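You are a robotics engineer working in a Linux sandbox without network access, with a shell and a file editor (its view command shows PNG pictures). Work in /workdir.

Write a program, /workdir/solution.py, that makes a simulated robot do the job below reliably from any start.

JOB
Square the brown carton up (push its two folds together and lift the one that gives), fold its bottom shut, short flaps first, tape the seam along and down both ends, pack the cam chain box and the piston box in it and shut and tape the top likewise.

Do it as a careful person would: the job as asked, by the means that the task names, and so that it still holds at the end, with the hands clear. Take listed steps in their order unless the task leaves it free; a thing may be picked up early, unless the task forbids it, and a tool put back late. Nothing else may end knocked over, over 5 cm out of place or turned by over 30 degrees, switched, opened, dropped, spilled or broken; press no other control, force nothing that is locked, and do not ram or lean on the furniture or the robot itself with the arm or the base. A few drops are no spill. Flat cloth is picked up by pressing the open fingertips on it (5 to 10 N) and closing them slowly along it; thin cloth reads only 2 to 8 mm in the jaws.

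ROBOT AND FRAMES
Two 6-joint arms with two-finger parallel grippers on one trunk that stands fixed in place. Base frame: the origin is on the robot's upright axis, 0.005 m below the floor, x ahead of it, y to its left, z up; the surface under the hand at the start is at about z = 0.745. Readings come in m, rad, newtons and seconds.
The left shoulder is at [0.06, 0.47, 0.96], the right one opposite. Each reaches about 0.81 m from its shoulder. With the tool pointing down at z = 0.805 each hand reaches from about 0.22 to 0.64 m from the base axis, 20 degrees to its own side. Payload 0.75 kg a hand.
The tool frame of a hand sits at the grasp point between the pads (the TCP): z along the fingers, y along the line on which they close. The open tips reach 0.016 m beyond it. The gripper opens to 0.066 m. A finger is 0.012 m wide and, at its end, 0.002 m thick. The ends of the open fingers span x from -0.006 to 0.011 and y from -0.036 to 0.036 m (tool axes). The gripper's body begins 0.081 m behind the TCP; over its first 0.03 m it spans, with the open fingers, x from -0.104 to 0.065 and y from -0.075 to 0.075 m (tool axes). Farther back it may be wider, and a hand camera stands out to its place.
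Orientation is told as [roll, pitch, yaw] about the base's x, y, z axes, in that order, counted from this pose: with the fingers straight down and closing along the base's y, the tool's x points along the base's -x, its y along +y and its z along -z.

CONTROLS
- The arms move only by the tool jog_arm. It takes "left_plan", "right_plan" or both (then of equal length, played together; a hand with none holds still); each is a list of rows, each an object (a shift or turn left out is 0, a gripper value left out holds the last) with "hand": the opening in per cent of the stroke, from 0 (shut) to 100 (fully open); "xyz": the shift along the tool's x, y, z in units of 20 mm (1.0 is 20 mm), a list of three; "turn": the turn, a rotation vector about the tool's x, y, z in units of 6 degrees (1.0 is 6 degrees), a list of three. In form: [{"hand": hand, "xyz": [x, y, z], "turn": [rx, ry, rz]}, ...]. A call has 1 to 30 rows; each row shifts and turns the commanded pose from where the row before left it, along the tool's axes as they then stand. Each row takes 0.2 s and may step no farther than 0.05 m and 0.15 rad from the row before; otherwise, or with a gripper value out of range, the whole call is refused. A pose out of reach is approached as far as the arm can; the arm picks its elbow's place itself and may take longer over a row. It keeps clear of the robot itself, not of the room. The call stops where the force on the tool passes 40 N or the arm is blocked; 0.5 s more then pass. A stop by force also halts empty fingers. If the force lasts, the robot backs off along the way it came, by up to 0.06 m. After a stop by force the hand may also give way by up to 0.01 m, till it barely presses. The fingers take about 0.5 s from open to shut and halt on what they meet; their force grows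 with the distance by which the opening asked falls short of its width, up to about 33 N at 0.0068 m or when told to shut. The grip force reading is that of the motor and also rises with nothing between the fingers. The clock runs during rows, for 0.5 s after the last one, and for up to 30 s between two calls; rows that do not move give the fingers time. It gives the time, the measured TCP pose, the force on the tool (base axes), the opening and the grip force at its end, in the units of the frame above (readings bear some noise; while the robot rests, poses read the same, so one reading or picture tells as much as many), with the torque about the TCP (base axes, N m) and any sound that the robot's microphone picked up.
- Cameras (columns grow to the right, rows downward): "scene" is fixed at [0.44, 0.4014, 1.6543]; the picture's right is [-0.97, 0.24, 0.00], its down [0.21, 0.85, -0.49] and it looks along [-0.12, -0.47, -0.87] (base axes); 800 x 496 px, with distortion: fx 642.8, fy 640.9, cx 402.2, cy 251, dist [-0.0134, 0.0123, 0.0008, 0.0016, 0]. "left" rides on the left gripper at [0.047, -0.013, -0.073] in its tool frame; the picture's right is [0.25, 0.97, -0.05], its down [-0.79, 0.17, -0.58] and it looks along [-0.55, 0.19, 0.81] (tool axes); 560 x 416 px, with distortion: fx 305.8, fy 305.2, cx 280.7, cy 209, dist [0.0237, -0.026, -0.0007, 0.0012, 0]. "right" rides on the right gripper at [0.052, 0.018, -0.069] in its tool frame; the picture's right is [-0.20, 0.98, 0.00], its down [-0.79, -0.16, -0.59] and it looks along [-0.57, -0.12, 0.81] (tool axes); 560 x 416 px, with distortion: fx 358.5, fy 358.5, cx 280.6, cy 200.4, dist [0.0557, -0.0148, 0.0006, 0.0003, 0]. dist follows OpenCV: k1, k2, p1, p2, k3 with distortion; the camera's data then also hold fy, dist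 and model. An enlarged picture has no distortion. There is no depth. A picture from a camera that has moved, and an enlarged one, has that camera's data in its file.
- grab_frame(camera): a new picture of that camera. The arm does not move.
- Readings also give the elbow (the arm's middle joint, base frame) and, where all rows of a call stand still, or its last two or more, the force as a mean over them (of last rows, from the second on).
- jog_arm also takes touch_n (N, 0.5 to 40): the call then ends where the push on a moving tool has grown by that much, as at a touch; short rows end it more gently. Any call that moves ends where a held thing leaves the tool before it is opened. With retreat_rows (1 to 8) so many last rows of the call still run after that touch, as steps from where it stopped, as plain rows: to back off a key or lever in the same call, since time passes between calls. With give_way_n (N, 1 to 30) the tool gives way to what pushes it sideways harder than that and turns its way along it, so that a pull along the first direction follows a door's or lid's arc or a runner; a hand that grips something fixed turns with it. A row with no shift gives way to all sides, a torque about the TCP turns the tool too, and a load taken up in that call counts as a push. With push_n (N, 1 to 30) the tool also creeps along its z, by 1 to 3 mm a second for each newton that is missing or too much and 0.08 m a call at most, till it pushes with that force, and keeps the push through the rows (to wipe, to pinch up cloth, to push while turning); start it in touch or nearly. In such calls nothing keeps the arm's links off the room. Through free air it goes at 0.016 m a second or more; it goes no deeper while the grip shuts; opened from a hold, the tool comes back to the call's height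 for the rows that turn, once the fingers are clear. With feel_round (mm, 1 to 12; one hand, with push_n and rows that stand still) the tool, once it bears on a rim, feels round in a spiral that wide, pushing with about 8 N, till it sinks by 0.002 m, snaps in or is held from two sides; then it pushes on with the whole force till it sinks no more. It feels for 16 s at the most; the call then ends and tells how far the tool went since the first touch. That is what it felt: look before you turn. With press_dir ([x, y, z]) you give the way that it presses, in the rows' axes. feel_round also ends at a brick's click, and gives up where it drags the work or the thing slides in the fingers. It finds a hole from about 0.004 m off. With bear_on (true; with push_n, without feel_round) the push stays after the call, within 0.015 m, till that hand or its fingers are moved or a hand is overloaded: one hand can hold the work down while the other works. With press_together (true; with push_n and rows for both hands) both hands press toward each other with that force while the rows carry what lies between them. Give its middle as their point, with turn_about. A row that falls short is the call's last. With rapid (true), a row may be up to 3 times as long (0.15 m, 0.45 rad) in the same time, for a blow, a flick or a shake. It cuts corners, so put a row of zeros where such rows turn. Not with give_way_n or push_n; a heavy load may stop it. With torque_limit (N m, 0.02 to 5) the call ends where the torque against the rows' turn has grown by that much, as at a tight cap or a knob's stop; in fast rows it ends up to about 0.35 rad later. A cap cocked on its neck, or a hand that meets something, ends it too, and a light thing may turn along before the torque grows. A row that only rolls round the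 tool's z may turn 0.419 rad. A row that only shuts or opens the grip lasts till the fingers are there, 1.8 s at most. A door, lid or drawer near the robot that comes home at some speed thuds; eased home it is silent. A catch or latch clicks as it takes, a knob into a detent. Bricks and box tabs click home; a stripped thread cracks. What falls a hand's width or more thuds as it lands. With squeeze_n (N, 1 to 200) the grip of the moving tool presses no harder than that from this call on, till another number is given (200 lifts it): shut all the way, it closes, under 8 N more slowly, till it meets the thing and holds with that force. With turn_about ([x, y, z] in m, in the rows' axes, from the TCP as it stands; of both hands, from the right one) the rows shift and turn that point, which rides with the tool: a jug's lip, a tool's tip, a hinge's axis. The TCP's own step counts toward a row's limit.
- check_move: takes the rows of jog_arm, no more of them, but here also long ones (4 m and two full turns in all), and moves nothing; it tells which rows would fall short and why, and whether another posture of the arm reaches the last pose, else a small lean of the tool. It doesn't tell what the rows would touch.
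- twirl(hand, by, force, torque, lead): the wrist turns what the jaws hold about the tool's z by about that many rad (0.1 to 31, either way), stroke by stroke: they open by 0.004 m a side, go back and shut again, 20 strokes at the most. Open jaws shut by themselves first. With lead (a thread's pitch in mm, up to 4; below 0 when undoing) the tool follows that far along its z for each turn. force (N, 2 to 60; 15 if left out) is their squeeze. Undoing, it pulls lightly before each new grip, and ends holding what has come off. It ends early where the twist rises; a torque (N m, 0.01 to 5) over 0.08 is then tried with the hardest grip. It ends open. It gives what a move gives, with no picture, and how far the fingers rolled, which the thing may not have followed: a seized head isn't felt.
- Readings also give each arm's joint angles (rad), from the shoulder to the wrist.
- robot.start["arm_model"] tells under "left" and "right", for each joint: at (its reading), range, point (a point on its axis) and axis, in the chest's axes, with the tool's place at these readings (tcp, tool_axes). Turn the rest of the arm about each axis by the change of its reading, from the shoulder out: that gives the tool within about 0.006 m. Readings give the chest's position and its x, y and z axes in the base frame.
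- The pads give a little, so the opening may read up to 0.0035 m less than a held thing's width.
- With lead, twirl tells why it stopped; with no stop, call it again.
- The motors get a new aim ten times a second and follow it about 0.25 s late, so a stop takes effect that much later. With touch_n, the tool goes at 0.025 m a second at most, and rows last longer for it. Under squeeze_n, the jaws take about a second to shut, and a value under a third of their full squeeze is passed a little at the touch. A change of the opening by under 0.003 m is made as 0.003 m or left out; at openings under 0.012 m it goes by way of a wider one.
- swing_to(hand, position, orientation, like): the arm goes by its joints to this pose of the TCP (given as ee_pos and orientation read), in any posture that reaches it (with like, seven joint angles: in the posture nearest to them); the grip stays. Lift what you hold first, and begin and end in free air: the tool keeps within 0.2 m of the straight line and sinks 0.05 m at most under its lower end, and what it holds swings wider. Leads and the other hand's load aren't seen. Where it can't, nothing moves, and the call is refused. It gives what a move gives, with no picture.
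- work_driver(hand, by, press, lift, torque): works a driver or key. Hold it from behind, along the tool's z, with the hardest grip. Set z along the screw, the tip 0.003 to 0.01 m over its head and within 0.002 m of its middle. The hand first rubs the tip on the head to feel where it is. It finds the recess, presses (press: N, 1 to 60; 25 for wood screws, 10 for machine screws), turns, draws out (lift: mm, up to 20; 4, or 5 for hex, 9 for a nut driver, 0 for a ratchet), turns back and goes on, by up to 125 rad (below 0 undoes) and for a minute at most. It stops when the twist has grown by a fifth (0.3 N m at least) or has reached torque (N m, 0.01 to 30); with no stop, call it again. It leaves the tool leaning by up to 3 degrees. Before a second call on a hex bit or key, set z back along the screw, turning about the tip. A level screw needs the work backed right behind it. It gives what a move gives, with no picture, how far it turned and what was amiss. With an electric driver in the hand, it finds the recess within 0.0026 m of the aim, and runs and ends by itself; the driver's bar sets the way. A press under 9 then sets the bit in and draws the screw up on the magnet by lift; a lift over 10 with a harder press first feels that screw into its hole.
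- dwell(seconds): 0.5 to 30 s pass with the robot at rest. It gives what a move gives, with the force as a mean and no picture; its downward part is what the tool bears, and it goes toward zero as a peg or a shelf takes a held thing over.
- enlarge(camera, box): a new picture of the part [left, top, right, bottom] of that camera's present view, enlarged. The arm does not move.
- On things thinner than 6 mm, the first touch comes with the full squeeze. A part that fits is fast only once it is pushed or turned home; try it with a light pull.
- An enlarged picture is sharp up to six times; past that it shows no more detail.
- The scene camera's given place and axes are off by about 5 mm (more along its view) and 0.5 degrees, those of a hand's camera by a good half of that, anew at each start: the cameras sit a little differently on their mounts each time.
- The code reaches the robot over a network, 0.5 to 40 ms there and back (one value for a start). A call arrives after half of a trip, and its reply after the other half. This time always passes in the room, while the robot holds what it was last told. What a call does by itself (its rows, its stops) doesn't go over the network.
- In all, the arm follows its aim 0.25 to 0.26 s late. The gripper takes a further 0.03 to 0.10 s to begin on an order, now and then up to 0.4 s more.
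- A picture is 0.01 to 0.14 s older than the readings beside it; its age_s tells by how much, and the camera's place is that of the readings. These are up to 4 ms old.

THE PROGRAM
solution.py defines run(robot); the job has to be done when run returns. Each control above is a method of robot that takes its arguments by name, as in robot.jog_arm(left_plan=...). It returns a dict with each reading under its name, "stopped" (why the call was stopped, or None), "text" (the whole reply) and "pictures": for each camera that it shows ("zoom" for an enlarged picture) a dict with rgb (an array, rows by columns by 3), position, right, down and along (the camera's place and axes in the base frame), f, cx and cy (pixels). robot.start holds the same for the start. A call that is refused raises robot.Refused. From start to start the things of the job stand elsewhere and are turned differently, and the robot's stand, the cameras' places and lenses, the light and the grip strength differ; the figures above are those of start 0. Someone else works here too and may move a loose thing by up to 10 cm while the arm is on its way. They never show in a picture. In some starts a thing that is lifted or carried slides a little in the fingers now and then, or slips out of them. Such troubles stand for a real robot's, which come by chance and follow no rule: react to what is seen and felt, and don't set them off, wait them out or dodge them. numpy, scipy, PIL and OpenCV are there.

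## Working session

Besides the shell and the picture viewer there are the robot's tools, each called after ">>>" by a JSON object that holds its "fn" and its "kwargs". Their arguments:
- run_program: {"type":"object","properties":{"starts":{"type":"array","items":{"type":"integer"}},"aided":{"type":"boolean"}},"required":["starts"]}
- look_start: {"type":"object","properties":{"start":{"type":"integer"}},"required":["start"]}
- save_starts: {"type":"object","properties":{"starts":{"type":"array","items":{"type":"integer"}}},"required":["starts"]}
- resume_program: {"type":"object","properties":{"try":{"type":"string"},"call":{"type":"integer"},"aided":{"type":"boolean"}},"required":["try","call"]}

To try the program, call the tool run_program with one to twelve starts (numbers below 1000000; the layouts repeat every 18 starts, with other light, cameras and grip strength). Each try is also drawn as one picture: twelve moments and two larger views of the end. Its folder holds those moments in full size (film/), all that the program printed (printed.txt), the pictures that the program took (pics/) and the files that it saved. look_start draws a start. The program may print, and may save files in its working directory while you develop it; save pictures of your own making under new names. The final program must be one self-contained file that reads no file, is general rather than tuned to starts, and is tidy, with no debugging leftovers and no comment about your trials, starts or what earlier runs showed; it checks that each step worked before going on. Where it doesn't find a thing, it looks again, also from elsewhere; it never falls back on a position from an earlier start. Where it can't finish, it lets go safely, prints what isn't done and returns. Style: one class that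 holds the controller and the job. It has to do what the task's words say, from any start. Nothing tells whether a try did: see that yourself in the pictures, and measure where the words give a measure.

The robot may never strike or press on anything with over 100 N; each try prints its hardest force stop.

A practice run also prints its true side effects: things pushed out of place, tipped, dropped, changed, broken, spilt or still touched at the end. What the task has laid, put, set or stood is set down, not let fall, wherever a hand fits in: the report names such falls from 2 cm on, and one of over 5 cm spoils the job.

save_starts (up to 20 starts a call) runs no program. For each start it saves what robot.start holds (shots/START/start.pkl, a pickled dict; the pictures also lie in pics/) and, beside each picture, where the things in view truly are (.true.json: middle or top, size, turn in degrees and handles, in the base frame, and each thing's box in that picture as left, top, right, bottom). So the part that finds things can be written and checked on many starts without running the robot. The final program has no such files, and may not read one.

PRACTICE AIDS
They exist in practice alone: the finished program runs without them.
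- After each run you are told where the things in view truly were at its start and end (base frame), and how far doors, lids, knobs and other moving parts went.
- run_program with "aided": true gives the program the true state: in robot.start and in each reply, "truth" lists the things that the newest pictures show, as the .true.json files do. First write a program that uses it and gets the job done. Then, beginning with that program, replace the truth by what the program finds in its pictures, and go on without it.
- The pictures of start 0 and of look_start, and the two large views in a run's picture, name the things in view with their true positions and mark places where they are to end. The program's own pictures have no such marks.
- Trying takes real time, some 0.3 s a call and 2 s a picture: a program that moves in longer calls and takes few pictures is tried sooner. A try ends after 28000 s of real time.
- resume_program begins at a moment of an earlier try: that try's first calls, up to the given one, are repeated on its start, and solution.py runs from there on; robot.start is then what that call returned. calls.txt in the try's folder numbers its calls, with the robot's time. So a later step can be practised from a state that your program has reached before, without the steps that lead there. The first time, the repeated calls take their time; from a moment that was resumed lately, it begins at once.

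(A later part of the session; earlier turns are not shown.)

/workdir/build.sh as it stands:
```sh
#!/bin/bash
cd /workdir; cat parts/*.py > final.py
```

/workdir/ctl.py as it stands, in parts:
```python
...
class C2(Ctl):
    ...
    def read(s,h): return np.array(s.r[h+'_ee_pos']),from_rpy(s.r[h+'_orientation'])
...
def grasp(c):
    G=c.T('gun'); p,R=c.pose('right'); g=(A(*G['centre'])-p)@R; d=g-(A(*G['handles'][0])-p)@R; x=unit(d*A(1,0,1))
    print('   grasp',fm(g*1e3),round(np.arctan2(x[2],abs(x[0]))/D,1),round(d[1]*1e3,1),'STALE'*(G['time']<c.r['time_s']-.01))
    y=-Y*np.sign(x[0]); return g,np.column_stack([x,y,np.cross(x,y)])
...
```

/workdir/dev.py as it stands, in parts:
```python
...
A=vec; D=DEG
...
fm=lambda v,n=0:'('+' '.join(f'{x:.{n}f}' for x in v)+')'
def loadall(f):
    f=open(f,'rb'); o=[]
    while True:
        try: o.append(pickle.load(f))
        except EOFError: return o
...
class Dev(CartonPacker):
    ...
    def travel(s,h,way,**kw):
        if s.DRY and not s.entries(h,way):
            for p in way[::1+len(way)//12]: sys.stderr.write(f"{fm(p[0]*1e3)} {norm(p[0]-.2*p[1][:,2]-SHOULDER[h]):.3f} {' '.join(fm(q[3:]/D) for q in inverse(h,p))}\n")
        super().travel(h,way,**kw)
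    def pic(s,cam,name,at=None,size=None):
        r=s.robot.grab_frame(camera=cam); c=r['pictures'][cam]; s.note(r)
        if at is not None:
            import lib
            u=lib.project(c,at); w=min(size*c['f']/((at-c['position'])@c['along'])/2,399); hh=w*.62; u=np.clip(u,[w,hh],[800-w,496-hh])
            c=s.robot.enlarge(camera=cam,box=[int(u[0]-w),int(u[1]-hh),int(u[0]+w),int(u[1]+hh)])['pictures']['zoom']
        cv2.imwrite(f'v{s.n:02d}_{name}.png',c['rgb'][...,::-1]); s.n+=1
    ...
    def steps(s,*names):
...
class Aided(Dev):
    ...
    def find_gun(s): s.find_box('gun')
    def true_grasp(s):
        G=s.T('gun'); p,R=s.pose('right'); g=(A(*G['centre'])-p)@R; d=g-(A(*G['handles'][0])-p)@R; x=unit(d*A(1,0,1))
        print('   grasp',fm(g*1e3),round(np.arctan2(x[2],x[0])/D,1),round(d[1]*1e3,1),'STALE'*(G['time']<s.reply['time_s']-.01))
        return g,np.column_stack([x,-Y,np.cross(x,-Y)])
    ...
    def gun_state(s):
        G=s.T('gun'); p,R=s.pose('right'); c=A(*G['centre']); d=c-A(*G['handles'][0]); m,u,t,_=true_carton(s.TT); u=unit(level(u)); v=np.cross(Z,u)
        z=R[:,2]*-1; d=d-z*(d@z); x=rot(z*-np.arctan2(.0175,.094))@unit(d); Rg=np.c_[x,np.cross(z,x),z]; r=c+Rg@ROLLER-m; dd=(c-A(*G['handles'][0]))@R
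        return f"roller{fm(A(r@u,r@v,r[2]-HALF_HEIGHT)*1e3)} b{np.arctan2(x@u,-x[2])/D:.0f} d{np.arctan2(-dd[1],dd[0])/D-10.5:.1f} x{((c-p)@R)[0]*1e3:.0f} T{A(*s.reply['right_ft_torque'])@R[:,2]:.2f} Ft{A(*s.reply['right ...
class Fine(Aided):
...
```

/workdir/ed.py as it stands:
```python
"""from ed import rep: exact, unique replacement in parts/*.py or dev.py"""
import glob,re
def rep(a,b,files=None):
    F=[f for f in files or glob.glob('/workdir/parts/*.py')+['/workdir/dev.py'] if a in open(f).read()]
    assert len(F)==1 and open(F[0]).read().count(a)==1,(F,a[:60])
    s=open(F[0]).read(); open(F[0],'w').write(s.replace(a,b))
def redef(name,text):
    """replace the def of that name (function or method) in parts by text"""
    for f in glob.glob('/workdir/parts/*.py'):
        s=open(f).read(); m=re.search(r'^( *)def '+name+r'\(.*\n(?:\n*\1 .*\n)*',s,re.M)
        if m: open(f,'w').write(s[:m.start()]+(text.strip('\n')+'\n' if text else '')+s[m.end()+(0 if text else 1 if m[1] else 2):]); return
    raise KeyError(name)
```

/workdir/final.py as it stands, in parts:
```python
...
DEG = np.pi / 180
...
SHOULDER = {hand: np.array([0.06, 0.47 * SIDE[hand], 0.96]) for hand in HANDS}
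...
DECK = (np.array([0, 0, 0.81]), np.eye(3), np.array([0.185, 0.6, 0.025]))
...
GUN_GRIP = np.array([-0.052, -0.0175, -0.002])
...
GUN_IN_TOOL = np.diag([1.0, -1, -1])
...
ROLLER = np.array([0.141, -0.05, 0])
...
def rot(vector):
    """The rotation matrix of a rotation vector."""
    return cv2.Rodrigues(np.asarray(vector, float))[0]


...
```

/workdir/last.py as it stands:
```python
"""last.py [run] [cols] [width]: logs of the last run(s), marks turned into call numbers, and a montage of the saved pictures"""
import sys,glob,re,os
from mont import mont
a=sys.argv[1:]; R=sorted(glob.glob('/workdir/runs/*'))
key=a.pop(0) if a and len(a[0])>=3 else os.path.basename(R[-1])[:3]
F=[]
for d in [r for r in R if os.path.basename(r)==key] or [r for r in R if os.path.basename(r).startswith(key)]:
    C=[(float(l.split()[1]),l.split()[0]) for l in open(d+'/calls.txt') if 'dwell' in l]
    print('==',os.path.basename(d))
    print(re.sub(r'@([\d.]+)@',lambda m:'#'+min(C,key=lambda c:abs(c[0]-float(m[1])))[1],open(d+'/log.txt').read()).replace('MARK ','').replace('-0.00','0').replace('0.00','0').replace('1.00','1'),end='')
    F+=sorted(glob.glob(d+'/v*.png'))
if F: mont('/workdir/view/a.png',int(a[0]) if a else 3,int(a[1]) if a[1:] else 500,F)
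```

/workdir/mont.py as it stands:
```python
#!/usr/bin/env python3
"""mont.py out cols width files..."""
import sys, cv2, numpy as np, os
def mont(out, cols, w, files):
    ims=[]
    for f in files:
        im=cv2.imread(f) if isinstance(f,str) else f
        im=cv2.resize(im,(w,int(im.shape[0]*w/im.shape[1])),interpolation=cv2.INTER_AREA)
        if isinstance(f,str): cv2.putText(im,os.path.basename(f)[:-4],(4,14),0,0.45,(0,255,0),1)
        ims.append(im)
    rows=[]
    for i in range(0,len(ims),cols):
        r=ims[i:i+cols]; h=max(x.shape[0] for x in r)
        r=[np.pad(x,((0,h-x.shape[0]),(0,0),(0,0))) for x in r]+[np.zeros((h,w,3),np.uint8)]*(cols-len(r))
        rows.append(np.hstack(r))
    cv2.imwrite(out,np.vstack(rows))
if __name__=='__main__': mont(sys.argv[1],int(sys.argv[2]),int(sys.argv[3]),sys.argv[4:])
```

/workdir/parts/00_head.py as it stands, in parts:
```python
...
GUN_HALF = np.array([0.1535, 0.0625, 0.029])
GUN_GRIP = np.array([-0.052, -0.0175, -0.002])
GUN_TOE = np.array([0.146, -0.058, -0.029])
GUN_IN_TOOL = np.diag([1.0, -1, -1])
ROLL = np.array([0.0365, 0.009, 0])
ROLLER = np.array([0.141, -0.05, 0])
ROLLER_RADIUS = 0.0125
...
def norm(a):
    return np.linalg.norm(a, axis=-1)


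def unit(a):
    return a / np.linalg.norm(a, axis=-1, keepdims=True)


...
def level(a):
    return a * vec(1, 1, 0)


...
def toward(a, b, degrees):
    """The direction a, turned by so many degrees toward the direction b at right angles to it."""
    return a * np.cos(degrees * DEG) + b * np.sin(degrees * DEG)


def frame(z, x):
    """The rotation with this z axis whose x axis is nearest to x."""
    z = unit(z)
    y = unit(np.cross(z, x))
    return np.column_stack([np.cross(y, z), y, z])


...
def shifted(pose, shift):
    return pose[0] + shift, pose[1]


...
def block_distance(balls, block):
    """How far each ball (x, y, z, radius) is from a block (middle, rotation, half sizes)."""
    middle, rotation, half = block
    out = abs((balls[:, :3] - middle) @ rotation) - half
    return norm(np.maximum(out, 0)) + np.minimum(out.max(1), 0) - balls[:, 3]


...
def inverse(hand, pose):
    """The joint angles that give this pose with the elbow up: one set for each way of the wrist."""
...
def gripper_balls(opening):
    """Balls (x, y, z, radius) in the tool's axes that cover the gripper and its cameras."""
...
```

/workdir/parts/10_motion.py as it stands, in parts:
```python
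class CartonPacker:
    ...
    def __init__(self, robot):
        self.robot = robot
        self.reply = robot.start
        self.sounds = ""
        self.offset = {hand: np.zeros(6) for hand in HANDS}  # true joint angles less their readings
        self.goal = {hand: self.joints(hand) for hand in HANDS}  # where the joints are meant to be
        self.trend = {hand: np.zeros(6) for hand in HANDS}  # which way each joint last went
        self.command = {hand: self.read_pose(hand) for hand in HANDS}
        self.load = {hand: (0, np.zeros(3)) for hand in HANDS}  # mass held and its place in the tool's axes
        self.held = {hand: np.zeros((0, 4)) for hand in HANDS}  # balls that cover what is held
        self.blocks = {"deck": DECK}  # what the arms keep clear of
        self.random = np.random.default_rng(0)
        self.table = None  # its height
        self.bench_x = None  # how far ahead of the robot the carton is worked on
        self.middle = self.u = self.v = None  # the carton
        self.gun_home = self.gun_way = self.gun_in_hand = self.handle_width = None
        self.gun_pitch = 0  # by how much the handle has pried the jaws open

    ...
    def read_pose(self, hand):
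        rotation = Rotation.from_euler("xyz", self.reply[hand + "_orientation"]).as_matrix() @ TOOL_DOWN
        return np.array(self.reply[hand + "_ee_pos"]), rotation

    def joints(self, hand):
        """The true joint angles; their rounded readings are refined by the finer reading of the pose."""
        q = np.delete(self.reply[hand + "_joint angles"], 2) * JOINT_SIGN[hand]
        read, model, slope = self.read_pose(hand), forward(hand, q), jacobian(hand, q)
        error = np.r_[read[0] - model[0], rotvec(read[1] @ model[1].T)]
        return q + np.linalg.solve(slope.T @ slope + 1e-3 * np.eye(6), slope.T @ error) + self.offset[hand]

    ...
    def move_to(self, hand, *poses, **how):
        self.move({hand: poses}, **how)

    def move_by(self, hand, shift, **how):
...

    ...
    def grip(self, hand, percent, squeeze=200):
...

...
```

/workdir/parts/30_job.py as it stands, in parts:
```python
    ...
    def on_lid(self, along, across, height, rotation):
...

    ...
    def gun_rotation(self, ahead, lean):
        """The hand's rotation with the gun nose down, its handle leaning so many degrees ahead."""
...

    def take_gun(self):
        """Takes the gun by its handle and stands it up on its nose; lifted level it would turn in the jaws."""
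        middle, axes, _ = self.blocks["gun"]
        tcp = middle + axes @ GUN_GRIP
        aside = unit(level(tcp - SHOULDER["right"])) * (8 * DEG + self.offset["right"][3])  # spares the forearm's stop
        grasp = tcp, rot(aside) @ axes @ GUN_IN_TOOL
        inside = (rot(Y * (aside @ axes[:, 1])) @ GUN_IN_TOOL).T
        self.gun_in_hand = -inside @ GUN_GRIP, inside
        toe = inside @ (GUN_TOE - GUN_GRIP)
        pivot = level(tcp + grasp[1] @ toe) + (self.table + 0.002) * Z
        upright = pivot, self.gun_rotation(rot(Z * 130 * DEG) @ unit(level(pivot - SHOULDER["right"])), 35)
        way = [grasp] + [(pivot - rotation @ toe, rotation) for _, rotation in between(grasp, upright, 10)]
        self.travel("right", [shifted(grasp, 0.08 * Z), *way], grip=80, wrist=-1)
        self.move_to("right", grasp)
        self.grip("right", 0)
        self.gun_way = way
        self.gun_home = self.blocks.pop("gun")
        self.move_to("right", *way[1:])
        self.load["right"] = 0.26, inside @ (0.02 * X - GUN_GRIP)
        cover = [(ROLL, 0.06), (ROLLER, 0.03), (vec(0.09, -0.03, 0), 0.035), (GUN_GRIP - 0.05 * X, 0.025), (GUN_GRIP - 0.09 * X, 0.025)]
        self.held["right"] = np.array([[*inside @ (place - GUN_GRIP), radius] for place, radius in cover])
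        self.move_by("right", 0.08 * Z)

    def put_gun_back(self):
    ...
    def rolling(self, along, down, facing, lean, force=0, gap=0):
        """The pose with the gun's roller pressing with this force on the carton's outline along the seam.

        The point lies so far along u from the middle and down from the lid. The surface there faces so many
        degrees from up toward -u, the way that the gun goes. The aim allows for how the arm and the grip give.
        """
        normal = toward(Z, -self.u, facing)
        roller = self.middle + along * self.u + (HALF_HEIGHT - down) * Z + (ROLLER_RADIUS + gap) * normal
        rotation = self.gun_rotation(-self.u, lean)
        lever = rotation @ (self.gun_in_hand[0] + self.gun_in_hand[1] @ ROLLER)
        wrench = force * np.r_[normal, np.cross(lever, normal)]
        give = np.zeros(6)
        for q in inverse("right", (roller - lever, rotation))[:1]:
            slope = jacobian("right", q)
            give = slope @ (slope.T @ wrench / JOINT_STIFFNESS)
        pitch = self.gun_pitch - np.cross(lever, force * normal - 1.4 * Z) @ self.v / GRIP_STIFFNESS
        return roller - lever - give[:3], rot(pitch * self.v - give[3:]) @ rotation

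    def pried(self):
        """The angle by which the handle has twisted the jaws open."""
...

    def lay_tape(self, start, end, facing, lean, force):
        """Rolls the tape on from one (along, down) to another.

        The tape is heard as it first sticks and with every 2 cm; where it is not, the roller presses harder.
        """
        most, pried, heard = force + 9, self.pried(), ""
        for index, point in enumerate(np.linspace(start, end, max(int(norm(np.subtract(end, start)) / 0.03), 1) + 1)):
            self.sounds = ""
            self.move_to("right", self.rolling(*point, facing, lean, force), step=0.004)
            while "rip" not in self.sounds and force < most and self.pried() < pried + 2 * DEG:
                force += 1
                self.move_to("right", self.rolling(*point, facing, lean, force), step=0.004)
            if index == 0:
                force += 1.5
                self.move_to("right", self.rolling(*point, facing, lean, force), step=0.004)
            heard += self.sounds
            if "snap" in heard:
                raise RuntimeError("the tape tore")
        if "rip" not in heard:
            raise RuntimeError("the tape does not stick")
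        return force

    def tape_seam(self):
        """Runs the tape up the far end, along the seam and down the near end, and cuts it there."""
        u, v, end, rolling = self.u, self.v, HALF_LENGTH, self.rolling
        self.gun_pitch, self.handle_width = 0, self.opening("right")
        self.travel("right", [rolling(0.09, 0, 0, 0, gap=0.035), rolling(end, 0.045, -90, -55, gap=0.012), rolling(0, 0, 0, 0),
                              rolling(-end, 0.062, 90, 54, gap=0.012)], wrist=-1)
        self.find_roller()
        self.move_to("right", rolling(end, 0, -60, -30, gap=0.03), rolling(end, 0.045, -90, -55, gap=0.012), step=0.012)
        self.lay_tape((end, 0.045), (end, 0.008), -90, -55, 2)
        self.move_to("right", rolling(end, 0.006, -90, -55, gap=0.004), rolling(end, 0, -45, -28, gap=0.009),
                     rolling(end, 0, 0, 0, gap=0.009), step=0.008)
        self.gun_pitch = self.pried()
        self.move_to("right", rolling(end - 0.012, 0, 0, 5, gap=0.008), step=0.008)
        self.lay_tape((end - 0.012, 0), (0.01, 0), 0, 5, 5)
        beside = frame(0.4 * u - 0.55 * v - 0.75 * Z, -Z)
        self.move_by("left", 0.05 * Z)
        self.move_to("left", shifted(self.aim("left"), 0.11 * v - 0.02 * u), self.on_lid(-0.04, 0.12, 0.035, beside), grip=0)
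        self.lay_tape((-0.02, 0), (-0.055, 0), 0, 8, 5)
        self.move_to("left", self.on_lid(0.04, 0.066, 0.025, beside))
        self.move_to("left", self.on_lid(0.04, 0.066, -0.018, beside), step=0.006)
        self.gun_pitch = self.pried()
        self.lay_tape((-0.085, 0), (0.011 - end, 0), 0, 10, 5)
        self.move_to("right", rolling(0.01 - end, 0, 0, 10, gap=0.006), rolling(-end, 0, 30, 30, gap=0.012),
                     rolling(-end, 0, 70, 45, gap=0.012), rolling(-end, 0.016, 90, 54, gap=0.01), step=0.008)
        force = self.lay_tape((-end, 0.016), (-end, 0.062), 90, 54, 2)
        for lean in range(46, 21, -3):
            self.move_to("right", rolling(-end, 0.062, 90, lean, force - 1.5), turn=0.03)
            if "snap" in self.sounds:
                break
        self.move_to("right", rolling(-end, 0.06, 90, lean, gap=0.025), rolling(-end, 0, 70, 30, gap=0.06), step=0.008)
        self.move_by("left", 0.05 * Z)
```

View /workdir/view/a.png

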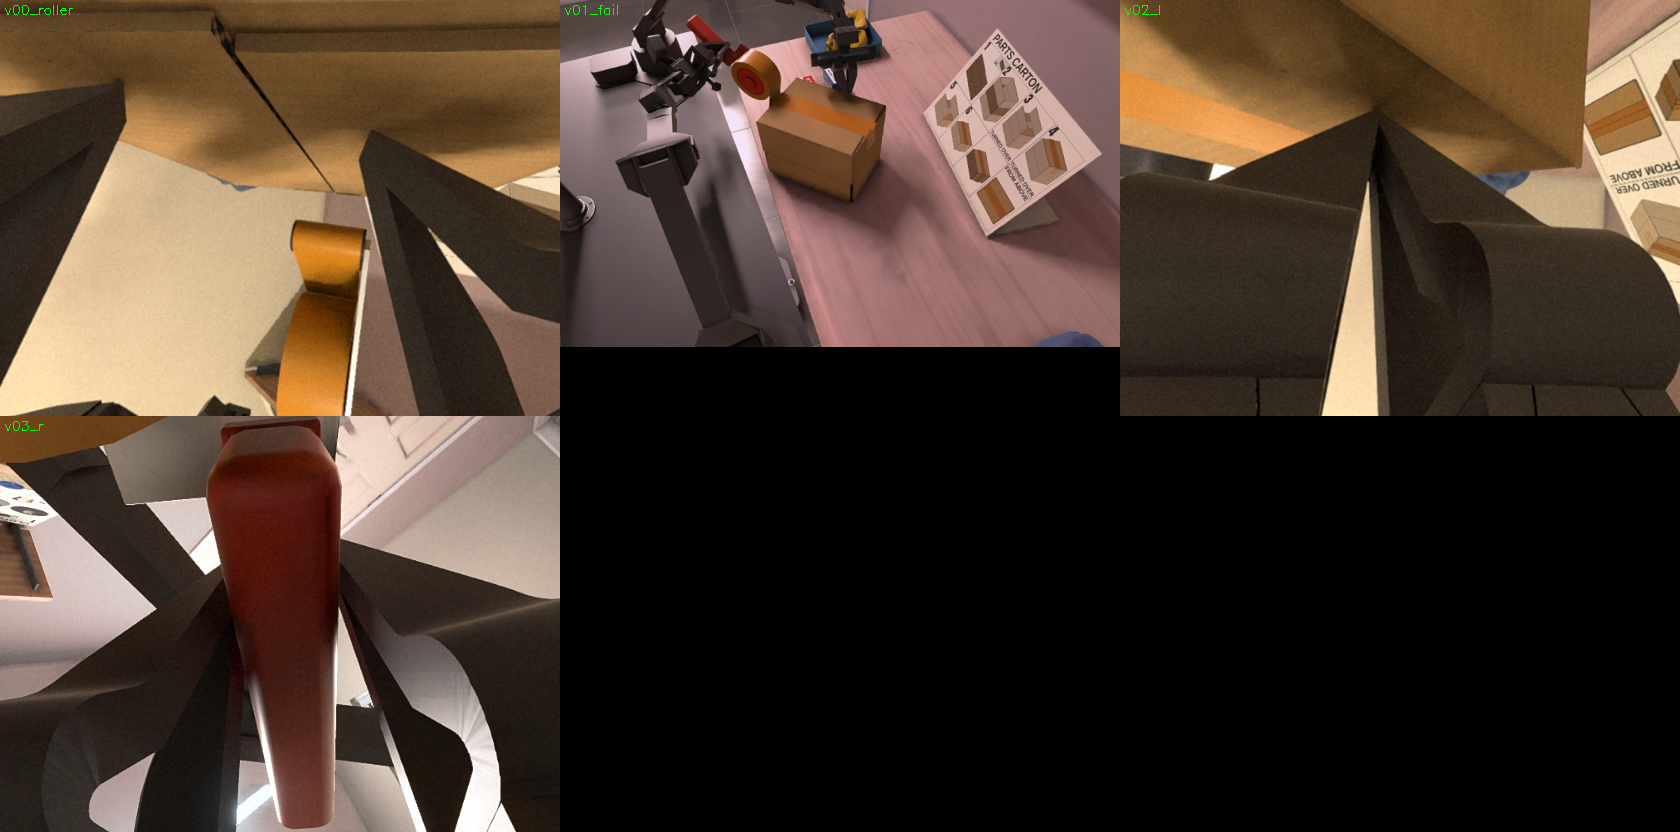

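```bash
cd /workdir
python3 - <<'E'
from ed import *
rep("GUN_IN_TOOL = np.diag([1.0, -1, -1])\n","GUN_IN_TOOL = np.diag([1.0, -1, -1])\nGRIP_SLANT = 0\n")
rep("grasp = tcp, rot(aside) @ axes @ GUN_IN_TOOL","grasp = tcp, rot(aside) @ axes @ rot(-GRIP_SLANT * Y) @ GUN_IN_TOOL")
rep("inside = (rot(Y * (aside @ axes[:, 1])) @ GUN_IN_TOOL).T","inside = (rot(Y * (aside @ axes[:, 1] - GRIP_SLANT)) @ GUN_IN_TOOL).T")
rep("z=R[:,2]*-1;","z=R@s.gun_in_hand[1][:,2];")
rep("np.arctan2(-dd[1],dd[0])","np.arctan2(-dd[1],np.hypot(dd[0],dd[2]))")
rep(" x{((c-p)@R)[0]*1e3:.0f} T"," x{((c-p)@R)[0]*1e3:.0f} s{np.arctan2(dd[2],dd[0])/D:.0f} T")
rep(" Ft{A(*s.reply['right_wrist_force'])@unit(np.cross(p-.2*R[:,2]-SHOULDER['right'],Z)):.1f}","")
rep('f"roller{','f"{')
E
cat > solution.py <<'E'
import sys; sys.path.insert(0,'/workdir')
from dev import *
class T(Fine):
    def variant(s,a,x,z): final.GRIP_SLANT=a*D; final.GUN_GRIP=A(x,-.0175,z); s.find_gun(); s.take_gun(); s.tape_seam(); s.put_gun_back(); s.pic('scene','g',s.gun_home[0],.5); G=s.T('gun'); print(G['centre'],G['yaw'])
    def tape_seam(s):
        s.travel("right",[s.rolling(.1,0,0,-35,gap=.035)],wrist=-1); s.pic('right','r'); s.pic('scene','s',s.middle+.15*Z,.7)
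        if not s.DRY: s.gun_in_hand=s.true_grasp()
        print(s.reply['right_grip_force'])
        for F in (2,4,6,9,12): s.move_to('right',s.rolling(.1,0,0,-35,F),step=.005)
        s.move_to('right',s.rolling(.1,0,0,-35,gap=.05),step=.005)
def run(robot):
    c=T(robot)
    c.steps(*[('variant',*a) for a in [(0,-.052,-.007),(15,-.048,-.006),(30,-.046,-.006),(-15,-.058,-.006)]])
E
python3 dry.py 043 97
```

```text
MARK variant @368.6@  LOW r.table:-19 r.gun:-30
  File "/workdir/solution.py", line 13, in run
  File "/workdir/dev.py", line 83, in steps
  File "/workdir/solution.py", line 4, in variant
  File "/workdir/final.py", line 660, in take_gun
  File "/workdir/dev.py", line 71, in travel
  File "/workdir/final.py", line 406, in travel
RuntimeError: the right hand has no way to [ 0.39 -0.51  0.85]
(389 -509 850) 0.241 (8 8 -179) (-172 -8 1)
(401 -491 786) 0.239 (152 11 48) (-28 -11 -132)
(430 -467 817) 0.254 (123 15 101) (-57 -15 -79)
(461 -462 854) 0.269 (118 22 129) (-62 -22 -51)
(488 -478 890) 0.281 (122 28 147) (-58 -28 -33)
(507 -512 919) 0.288 (130 33 163) (-50 -33 -17)
```

```bash
cd /workdir && python3 - <<'E'
from dev import *
m=[x for x in loadall('runs/043_start14/marks.pkl')][2]
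middle,axes,_=m['blocks']['gun']
for a,x in ((0,-.052),(15,-.048),(30,-.046),(45,-.046)):
  for side in (5,8):
    tcp=middle+axes@A(x,-.0175,-.006); aside=unit(level(tcp-SHOULDER['right']))*side*D
    R=rot(aside)@axes@rot(-a*D*Y)@GUN_IN_TOOL
    print(a,side,[fm(inverse('right',(tcp+d,R))[1][3:]/D) for d in (0,.04*Z,.08*Z,-.04*R[:,2],-.08*R[:,2])])
E
```

```text
0 5 ['(-171 -34 -3)', '(-172 -41 -1)', '(-173 -49 -0)', '(-172 -41 -2)', '(-173 -49 -1)']
0 8 ['(-166 -35 -9)', '(-168 -42 -7)', '(-169 -49 -4)', '(-168 -42 -7)', '(-170 -50 -6)']
15 5 ['(-164 -13 -10)', '(-170 -21 -3)', '(-173 -30 0)', '(-169 -20 -4)', '(-172 -28 -2)']
15 8 ['(-150 -14 -24)', '(-161 -22 -13)', '(-166 -30 -7)', '(-160 -21 -15)', '(-165 -29 -11)']
30 5 ['(-5 -13 -167)', '(-21 -3 -151)', '(-172 -8 1)', '(-11 -6 -161)', '(-159 -4 -13)']
30 8 ['(-21 -13 -152)', '(-61 -5 -111)', '(-148 -9 -24)', '(-43 -8 -131)', '(-121 -7 -53)']
45 5 ['(4 -41 -173)', '(5 -30 -175)', '(9 -18 -179)', '(5 -38 -174)', '(8 -30 -176)']
45 8 ['(-1 -41 -169)', '(-2 -30 -168)', '(-3 -18 -167)', '(-2 -37 -168)', '(-3 -30 -168)']
```

```bash
cd /workdir && python3 - <<'E'
from ed import *
rep("(8 * DEG + self.offset","(11 * DEG + self.offset")
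rep("[shifted(grasp, 0.08 * Z), *way]","[shifted(grasp, -0.08 * grasp[1][:, 2]), *way]")
rep('''self.gun_home
        self.move_by("right", 0.08 * Z)''','''self.gun_home
        self.move_by("right", -0.08 * way[-1][1][:, 2])''')
E
sed -i 's/(30,-.046,-.006)/(27,-.046,-.005)/;s/-.007/-.006/' solution.py; python3 dry.py 043 97
```

```text
 variant  r.table:-19 r.gun:-29; variant  r.table:-19 r.gun:-31; variant  r.q5:6 r.table:-19 r.gun:-33; variant  r.table:-19 r.gun:-30;dry ok
```

>>> {"fn": "resume_program", "kwargs": {"try": "043_start14", "call": 97, "aided": true}}

```text
start 14: the program ran to its end; ended at 530 s after 102 calls; force stops 0; side effects: parts carton back bottom is still touched; parts carton front bottom is still touched; picture: runs/048_start14/film.png
truly, at the start (base frame, m): brown carton middle [0.39, -0.14, 0.749], turned -87.0 degrees; cam chain box middle [0.37, 0.198, 0.761], turned -102.0 degrees; brown carton inside top [0.346, -0.142, 0.836], turned -87.0 degrees; piston box middle [0.479, 0.224, 0.773], turned -32.0 degrees; brown carton left wall middle [0.389, -0.105, 0.756], turned to 2.0 degrees (shut 90.0, open 0.0); brown carton left bottom flap middle [0.299, -0.109, 0.756], turned to 0.0 degrees (shut 90.0, open 0.0); brown carton front bottom flap middle [0.297, -0.145, 0.749], turned to 0.0 degrees (shut 90.0, open 0.0); brown carton left top flap middle [0.479, -0.101, 0.756], turned to 0.0 degrees (shut 90.0, open 0.0); brown carton front top flap middle [0.484, -0.136, 0.749], turned to 0.0 degrees (shut 90.0, open 0.0); brown carton back wall middle [0.398, -0.31, 0.759], turned to 178.0 degrees (shut 90.0, open 0.0); brown carton back bottom flap middle [0.305, -0.314, 0.759], turned to 0.0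 degrees (shut 90.0, open 0.0); brown carton back top flap middle [0.492, -0.306, 0.759], turned to 0.0 degrees (shut 90.0, open 0.0); brown carton right wall middle [0.4, -0.345, 0.752], turned to 2.0 degrees (shut 90.0, open 0.0); brown carton right bottom flap middle [0.31, -0.349, 0.752], turned to -0.0 degrees (shut 90.0, open 0.0); brown carton right top flap middle [0.49, -0.341, 0.752], turned to -0.0 degrees (shut 90.0, open 0.0); red tape gun middle [0.438, -0.503, 0.776], turned -14.0 degrees
truly, at the end (base frame, m): brown carton middle [0.312, -0.083, 0.884], turned -50.0 degrees; cam chain box middle [0.447, 0.243, 0.761], turned -90.0 degrees; brown carton inside top [0.379, -0.027, 0.928], turned -50.0 degrees; piston box middle [0.533, 0.24, 0.773], turned -90.0 degrees; brown carton left bottom flap middle [0.329, 0.03, 0.927], turned to 94.9 degrees (shut 90.0, open 0.0); brown carton left wall middle [0.303, 0.064, 0.884], turned to 87.7 degrees (shut 90.0, open 0.0); brown carton front bottom flap middle [0.345, -0.055, 0.934], turned to 90.4 degrees (shut 90.0, open 0.0); red tape gun middle [0.444, -0.501, 0.776], turned -12.0 degrees; brown carton back bottom flap middle [0.416, -0.004, 0.934], turned to 90.3 degrees (shut 90.0, open 0.0); brown carton back wall middle [0.449, 0.024, 0.884], turned to 92.3 degrees (shut 90.0, open 0.0); brown carton left top flap middle [0.303, 0.064, 0.794], turned to 0.0 degrees (shut 90.0, open 0.0); brown carton right bottom flap middle [0.432, -0.089, 0.93], turned to 91.1 degrees (shut 90.0, open 0.0); brown carton front top flap middle [0.313, -0.082, 0.79], turned to 2.0 degrees (shut 90.0, open 0.0); brown carton back top flap middle [0.45, 0.024, 0.79], turned to -0.2 degrees (shut 90.0, open 0.0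); brown carton right wall middle [0.459, -0.123, 0.884], turned to 87.7 degrees (shut 90.0, open 0.0); brown carton right top flap middle [0.459, -0.123, 0.794], turned to -0.0 degrees (shut 90.0, open 0.0)
truly, parts that move: brown carton left wall turns from 90 (shut) to 0 (open) degrees: 2 at the start, 2 to 90 on the way, 87.7 at the end; brown carton left bottom flap turns from 90 (shut) to 0 (open) degrees: 0 at the start, 0 to 152 on the way, 94.9 at the end; brown carton front bottom flap turns from 90 (shut) to 0 (open) degrees: 0 at the start, -1.3 to 90.4 on the way, 90.4 at the end; brown carton left top flap turns from 90 (shut) to 0 (open) degrees: 0 at the start, 0 to 0 on the way, 0 at the end; brown carton front top flap turns from 90 (shut) to 0 (open) degrees: 0 at the start, 0 to 5.1 on the way, 2 at the end; brown carton back wall turns from 90 (shut) to 0 (open) degrees: 178 at the start, 90 to 178 on the way, 92.3 at the end; brown carton back bottom flap turns from 90 (shut) to 0 (open) degrees: 0 at the start, -1.4 to 90.3 on the way, 90.3 at the end; brown carton back top flap turns from 90 (shut) to 0 (open) degrees: 0 at the start, -3.2 to 1.3 on the way, -0.2 at the end
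```

```bash
cd /workdir && python3 last.py 3 500 | sed 's/  */ /g'
```

```text
== 048_start14
from 043_start14
 661 r(-2 -0 -1)6N 
 665 r(0 -0 3)9N 
 grasp (62 -18 -7) 1.1 -17.4 
28.2
 1 (98 -2 12) b-35 d-0.5 x62 s1 T0.22 o21.8 r(1 -2 6)6N 
 2 (94 -7 10) b-37 d-2.6 x63 s-0 T0.72 o22.1 r(2 -2 6)7N r
 3 (91 -8 9) b-39 d-5.2 x62 s-1 T0.76 o22.7 r(2 -1 8)9N 
 4 (83 -11 11) b-42 d-9.8 x62 s-2 T1.04 o23.8 r(2 -1 11)7N 
 5 (77 -13 11) b-45 d-14.5 x61 s-3 T1.07 o25.4 r(2 -0 12)10N snap
 6 (99 1 64) b-36 d-0.6 x63 s3 T-0.13 o21.8 r(3 -0 1)14N 
 676 r(-0 -0 -2)11N 
 679 r(-0 -2 -2)10N 
[0.44, -0.503, 0.776] -14.0
variant #124 w88 b[95 91 90 90] t[0 -0 1 1] (382 -28 884)-50 t(0 0 -1) 
 661 r(-1 -0 -1)10N 
 665 r(2 -0 3)9N 
 grasp (56 -15 1) 7.8 -16.1 
28.9
 7 (99 -4 10) b-35 d-0.2 x55 s8 T0.20 o21.8 r(0 -0 3)6N 
 8 (97 -4 10) b-37 d-2.2 x56 s9 T0.75 o22.1 r(1 -1 8)5N r
 9 (90 -6 11) b-40 d-5.5 x57 s9 T1.02 o22.7 r(1 -1 8)6N 
 10 (83 -7 11) b-43 d-10.7 x59 s9 T1.20 o24.2 r(2 -0 11)7N 
 11 (78 -12 11) b-46 d-14.7 x60 s7 T1.27 o25.6 r(3 -0 15)10N snap
 12 (98 2 60) b-35 d-0.6 x61 s12 T-0.03 o21.8 r(2 -1 1)14N t[0 0 2 0] (381 -30 884)-50 r
 676 r(-1 -0 -0)7N snap
 679 r(0 -3 -0)12N 
[0.444, -0.506, 0.776] -15.0
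variant #149 w88 b[95 91 90 90] t[0 -0 2 -0] (381 -30 884)-50 t(0 0 -1) 
 661 r(-1 0 -1)11N 
 665 r(2 0 2)11N 
 grasp (51 -17 18) 26.4 -17.4 
25.7
 13 (99 1 12) b-35 d-0.5 x50 s27 T0.09 o21.9 r(1 1 4)5N 
 14 (99 -1 10) b-36 d-1.6 x50 s27 T0.67 o22.2 r(1 1 8)6N r
 15 (96 -2 10) b-38 d-4.9 x50 s27 T0.85 o22.9 r(1 1 10)7N r
 16 (88 -6 12) b-42 d-10.9 x51 s26 T1.02 o24.6 r(1 0 11)7N 
 17 (85 -9 12) b-44 d-14.2 x52 s24 T1.24 o25.9 r(2 1 15)13N snap
 18 (97 4 64) b-35 d-0.3 x51 s30 T-0.14 o21.9 r(0 1 2)12N 
 676 r(-0 -2 1)6N 
 679 r(-2 -1 -0)14N 
[0.442, -0.507, 0.776] -15.0
variant #174 w88 b[95 91 90 90] t[0 -0 2 -0] (381 -30 884)-50 t(0 0 -1) 
 661 r(-0 -1 1)8N 
 665 r(-1 -1 2)8N 
 grasp (59 -16 -29) -20.7 -16.5 
28.9
 19 (99 -0 11) b-35 d-0.3 x59 s-21 T0.15 o21.8 r(-0 -1 5)7N 
 20 (98 -1 10) b-36 d-1.4 x59 s-21 T0.60 o21.8 r(3 -1 8)7N r
 21 (92 -2 11) b-39 d-4.6 x60 s-20 T0.80 o22.6 r(4 -1 8)7N 
 22 (84 -4 11) b-42 d-9.2 x60 s-20 T0.88 o23.7 r(4 -1 9)7N 
 23 (78 -4 12) b-45 d-13.2 x59 s-20 T1.16 o25.0 r(5 -1 10)6N 
 24 (96 5 64) b-36 d-0.2 x61 s-17 T-0.17 o21.8 r(-1 1 1)14N r
 676 r(-3 2 1)15N snap
 679 r(-1 1 1)9N 
[0.444, -0.501, 0.776] -12.0
variant #199 w88 b[95 91 90 90] t[0 -0 2 -0] (381 -30 884)-50 t(0 0 -1) 
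```

View /workdir/view/a.png

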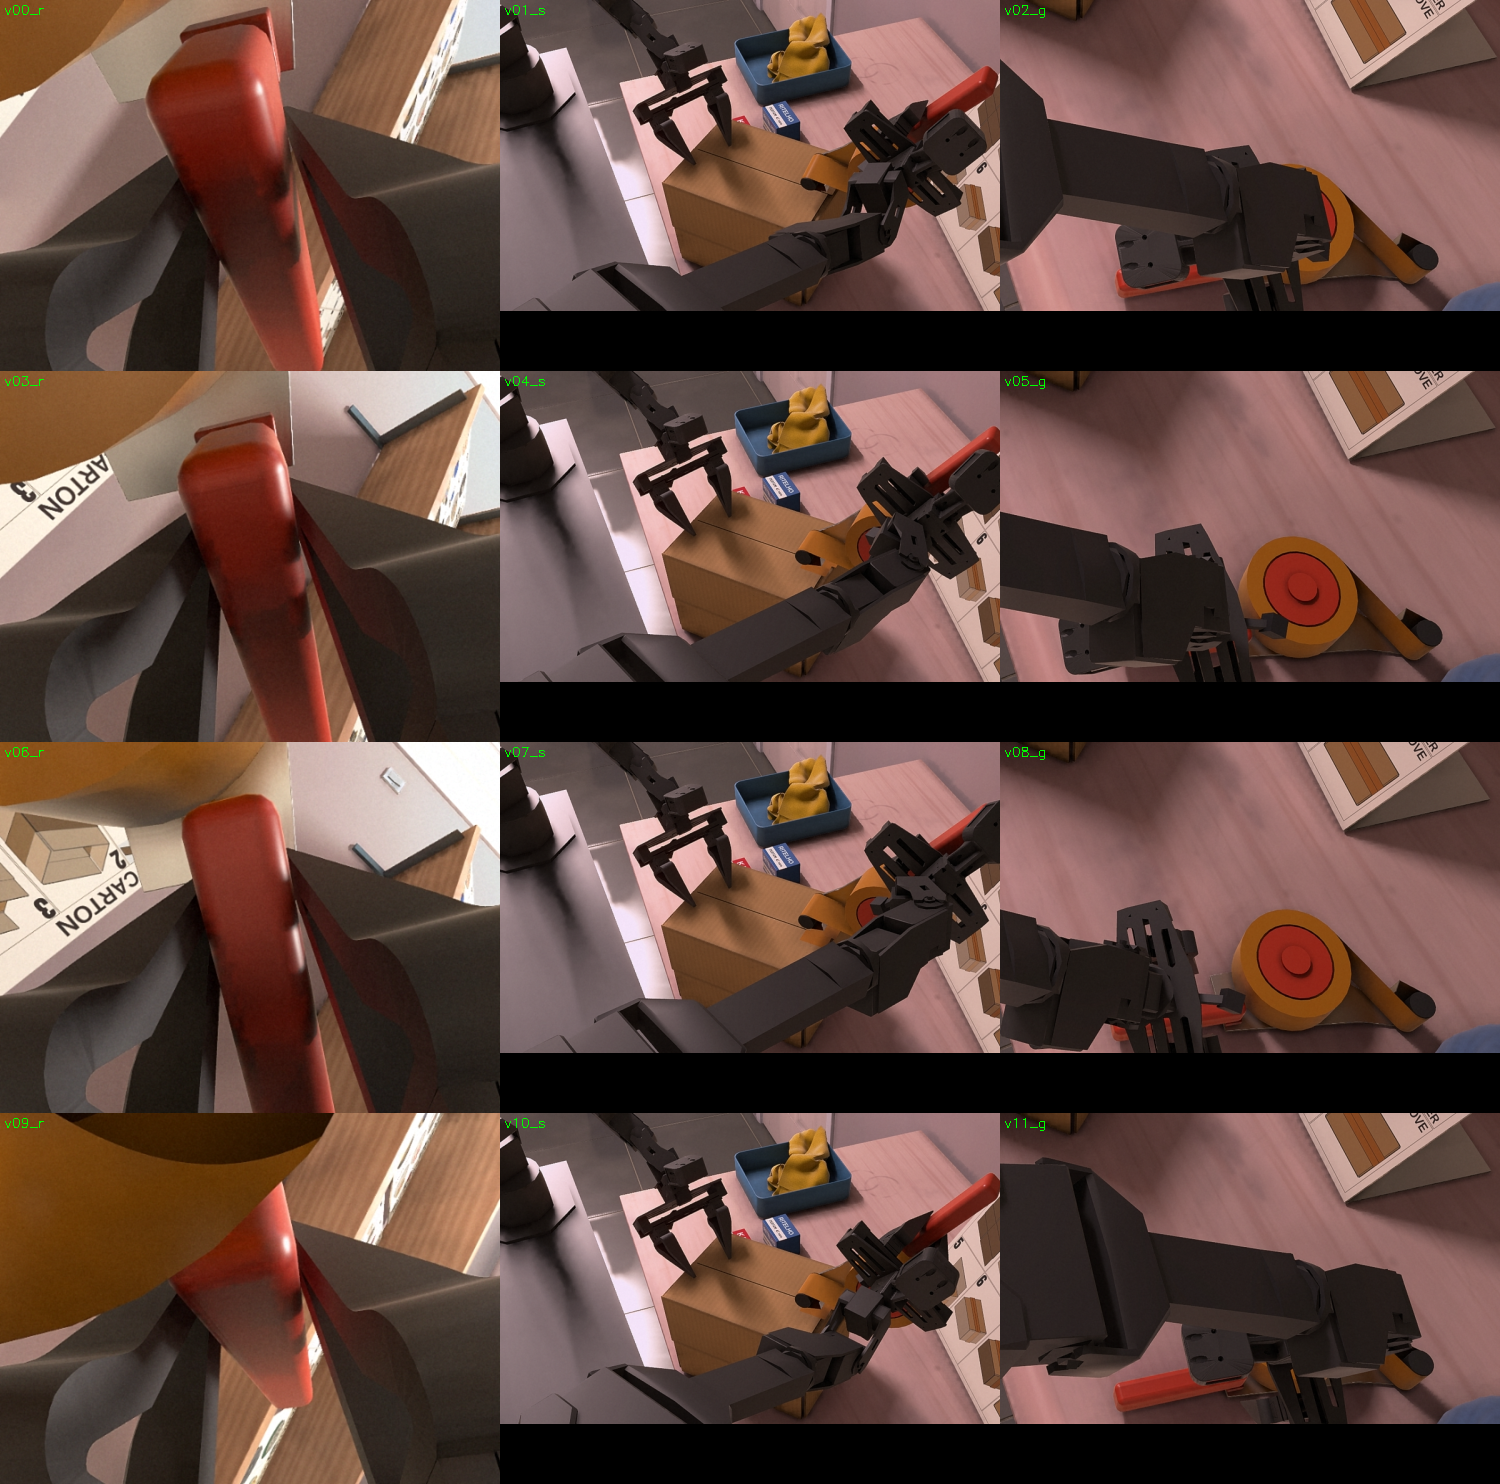

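```bash
cd /workdir
python3 - <<'E'
from ed import *
rep("GRIP_SLANT = 0\n","")
rep(" @ rot(-GRIP_SLANT * Y)","")
rep(" - GRIP_SLANT","")
rep("(11 * DEG + self.offset","(8 * DEG + self.offset")
rep("[shifted(grasp, -0.08 * grasp[1][:, 2]), *way]","[shifted(grasp, 0.08 * Z), *way]")
rep("-0.08 * way[-1][1][:, 2])","0.08 * Z)")
rep("[-0.052, -0.0175, -0.002]","[-0.048, -0.0175, -0.003]")
E
./build.sh; python3 - <<'E'
from dev import *
B=gripper_balls(.022)
def pose(mx,my,hd,z0,b,psi,depth,phi=0):
    u=rot(Z*hd*D)@X; v=np.cross(Z,u); r=A(mx,my,z0+.107-depth)-.136*u
    Rg=rot(-psi*D*u)@frame(v,toward(-Z,u,b))@GUN_IN_TOOL
    return r-Rg@(ROLLER-GUN_GRIP),Rg@rot(-phi*D*Y)@GUN_IN_TOOL@rot(Z*6*D)
for z0 in (.73,):
 for mx,my,hd in ((.35,-.04,-58),(.35,-.07,-58),(.38,-.028,-54),(.38,-.06,-54),(.4,-.02,-52),(.42,-.07,-60),(.45,-.08,-60),(.38,-.02,-45),(.4,-.0,-35)):
  o=[]
  for b,psi in ((65,10),(65,20),(70,20),(75,20),(70,28),(75,28)):
    P=pose(mx,my,hd,z0,b,psi,.05); q=inverse('right',P); c=block_distance(np.c_[P[0]+B[:,:3]@P[1].T,B[:,3]],DECK).min()
    o.append(f"{b}/{psi}: {c*1e3:.0f} r{norm(P[0]-.2*P[1][:,2]-SHOULDER['right'])*1e3:.0f}"+(fm(q[1][3:]/D) if q and (b,psi)==(70,20) else ''))
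  print(mx,my,hd,' | '.join(o))
E
```

```text
0.35 -0.04 -58 65/10: 3 r587 | 65/20: 17 r601 | 70/20: 2 r606 | 75/20: -14 r610 | 70/28: 11 r618 | 75/28: -3 r621
0.35 -0.07 -58 65/10: 3 r557 | 65/20: 17 r571 | 70/20: 2 r576(101 -54 -143) | 75/20: -14 r580 | 70/28: 11 r588 | 75/28: -3 r591
0.38 -0.028 -54 65/10: 3 r577 | 65/20: 17 r593 | 70/20: 2 r598(107 -51 -156) | 75/20: -14 r601 | 70/28: 11 r612 | 75/28: -3 r614
0.38 -0.06 -54 65/10: 3 r546 | 65/20: 17 r561 | 70/20: 2 r566(97 -48 -141) | 75/20: -14 r569 | 70/28: 11 r580 | 75/28: -3 r582
0.4 -0.02 -52 65/10: 3 r575 | 65/20: 17 r592 | 70/20: 2 r596(106 -47 -156) | 75/20: -14 r599 | 70/28: 11 r611 | 75/28: -3 r612
0.42 -0.07 -60 65/10: 4 r571 | 65/20: 20 r587 | 70/20: 4 r591(104 -50 -152) | 75/20: -13 r594 | 70/28: 16 r605 | 75/28: -0 r607
0.45 -0.08 -60 65/10: 23 r565 | 65/20: 40 r582 | 70/20: 25 r586(102 -47 -150) | 75/20: 12 r589 | 70/28: 39 r601 | 75/28: 23 r602
0.38 -0.02 -45 65/10: 3 r535 | 65/20: 17 r553 | 70/20: 2 r556(92 -42 -138) | 75/20: -14 r559 | 70/28: 11 r573 | 75/28: -3 r573
0.4 -0.0 -35 65/10: 3 r496 | 65/20: 17 r518 | 70/20: 2 r519(75 -33 -124) | 75/20: -14 r520 | 70/28: 11 r538 | 75/28: -3 r536
```

```bash
cd /workdir && python3 - <<'E'
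from ed import *
rep("""        rotation = self.gun_rotation(-self.u, lean)
        lever""","""        bank = np.interp(facing, (0, 90), (0, 18 * DEG))  # lifts the gripper clear of the robot's deck
        rotation = rot(-bank * self.u) @ self.gun_rotation(-self.u, lean)
        lever""")
rep("return roller - lever - give[:3], rot(pitch * self.v - give[3:]) @ rotation","return roller - lever - give[:3], rot(pitch * rotation[:, 2] - give[3:]) @ rotation")
redef('lay_tape','''
    def lay_tape(self, start, end, facing, lean, force):
        """Rolls the tape on from one (along, down) to another.

        The tape is heard as it first sticks and with every 2 cm; where it is not, the roller presses harder.
        """

        def press():
            self.gun_pitch = self.pried() * (-1 if facing > 0 else 1)
            self.move_to("right", self.rolling(*point, facing, lean, force), step=0.004, turn=0.03)

        most, heard = force + 9, ""
        for index, point in enumerate(np.linspace(start, end, max(int(norm(np.subtract(end, start)) / 0.03), 1) + 1)):
            self.sounds = ""
            press()
            while "rip" not in self.sounds and force < most and self.pried() < 12 * DEG:
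                force += 1
                press()
            if index == 0:
                force += 1
                press()
            heard += self.sounds
            if "snap" in heard:
                raise RuntimeError("the tape tore")
        if "rip" not in heard:
            raise RuntimeError("the tape does not stick")
''')
rep("""        self.gun_pitch = self.pried()
        self.lay_tape((-0.085""","""        self.lay_tape((-0.085""")
s=open('parts/30_job.py').read()
i=s.index('        self.move_to("right", rolling(0.01 - end'); 
s=s[:i]+'''        self.move_to("right", rolling(0.01 - end, 0, 0, 10, gap=0.006), rolling(-end, 0, 30, 30, gap=0.014),
                     rolling(-end, 0, 70, 55, gap=0.014), rolling(-end, 0.02, 90, flat, gap=0.01), step=0.008)
        self.lay_tape((-end, 0.02), (-end, 0.055), 90, flat, 3)
        for lean in range(52, 27, -3):
            self.gun_pitch = -self.pried()
            self.move_to("right", rolling(-end, 0.055, 90, lean, 3), turn=0.04)
            if "snap" in self.sounds:
                break
        self.gun_pitch = 0
        self.move_to("right", rolling(-end, 0.055, 90, lean, gap=0.025), rolling(-end, 0, 70, 30, gap=0.06), step=0.008)
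        self.move_by("left", 0.05 * Z)
'''
s=s.replace("rolling(-end, 0.062, 90, 54, gap=0.012)","rolling(-end, 0.055, 90, flat, gap=0.012)").replace('''        self.gun_pitch, self.handle_width = 0''','''        flat = np.interp(self.middle[2], (0.78, 0.81), (64, 73))  # the flatter the gun, the harder the grip can press
        self.gun_pitch, self.handle_width = 0''')
open('parts/30_job.py','w').write(s)
E
cat > solution.py <<'E'
import sys; sys.path.insert(0,'/workdir')
from dev import *
class T(Fine):
    def picn(s,n):
        s.travel('left',[s.on_lid(-.22,.03,.02,frame(toward(s.u,-Z,35),Z))],grip=100); s.pic('left',n)
        if not s.DRY: pickle.dump((s.robot.grab_frame(camera='left'),s.joints('left'),s.read_pose('left'),s.TT),open(n+'.pkl','wb'))
def run(robot):
    c=T(robot); c.verbose=True
    shut=lambda p:[('find_carton',p),'fold_short_flaps',('find_carton',p),'fold_long_flaps',('find_carton','shut'),'find_gun','take_gun','tape_seam','put_gun_back']
    c.steps('tape_seam','put_gun_back',('picc','taped'),('picn','near'),
      ('find_carton','shut'),'lay_down',('picc','lying'),('find_carton','lying'),('stand_up','top up'),('find_carton','top up'),('pack','cam chain box',20),('pack','piston box',-16),('picc','packed'),*shut('top up'),('picc','end'),('picn','near2'))
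E
python3 dry.py 043 107
```

```text
MARK take_gun @476.0@  LOW r.table:1 r.gun:-30
  File "/workdir/solution.py", line 10, in run
  File "/workdir/dev.py", line 83, in steps
  File "/workdir/final.py", line 734, in tape_seam
  File "/workdir/dev.py", line 71, in travel
  File "/workdir/final.py", line 405, in travel
RuntimeError: the right hand has no way to [ 0.45 -0.13  1.09]
(454 -126 1090) 0.349 (-165 36 167) (15 -36 -13)
(570 -288 891) 0.359 (154 68 -114) (-26 -68 66)
(401 -53 1055) 0.362 (-146 45 154) (34 -45 -26)
(223 247 888) 0.604 
```

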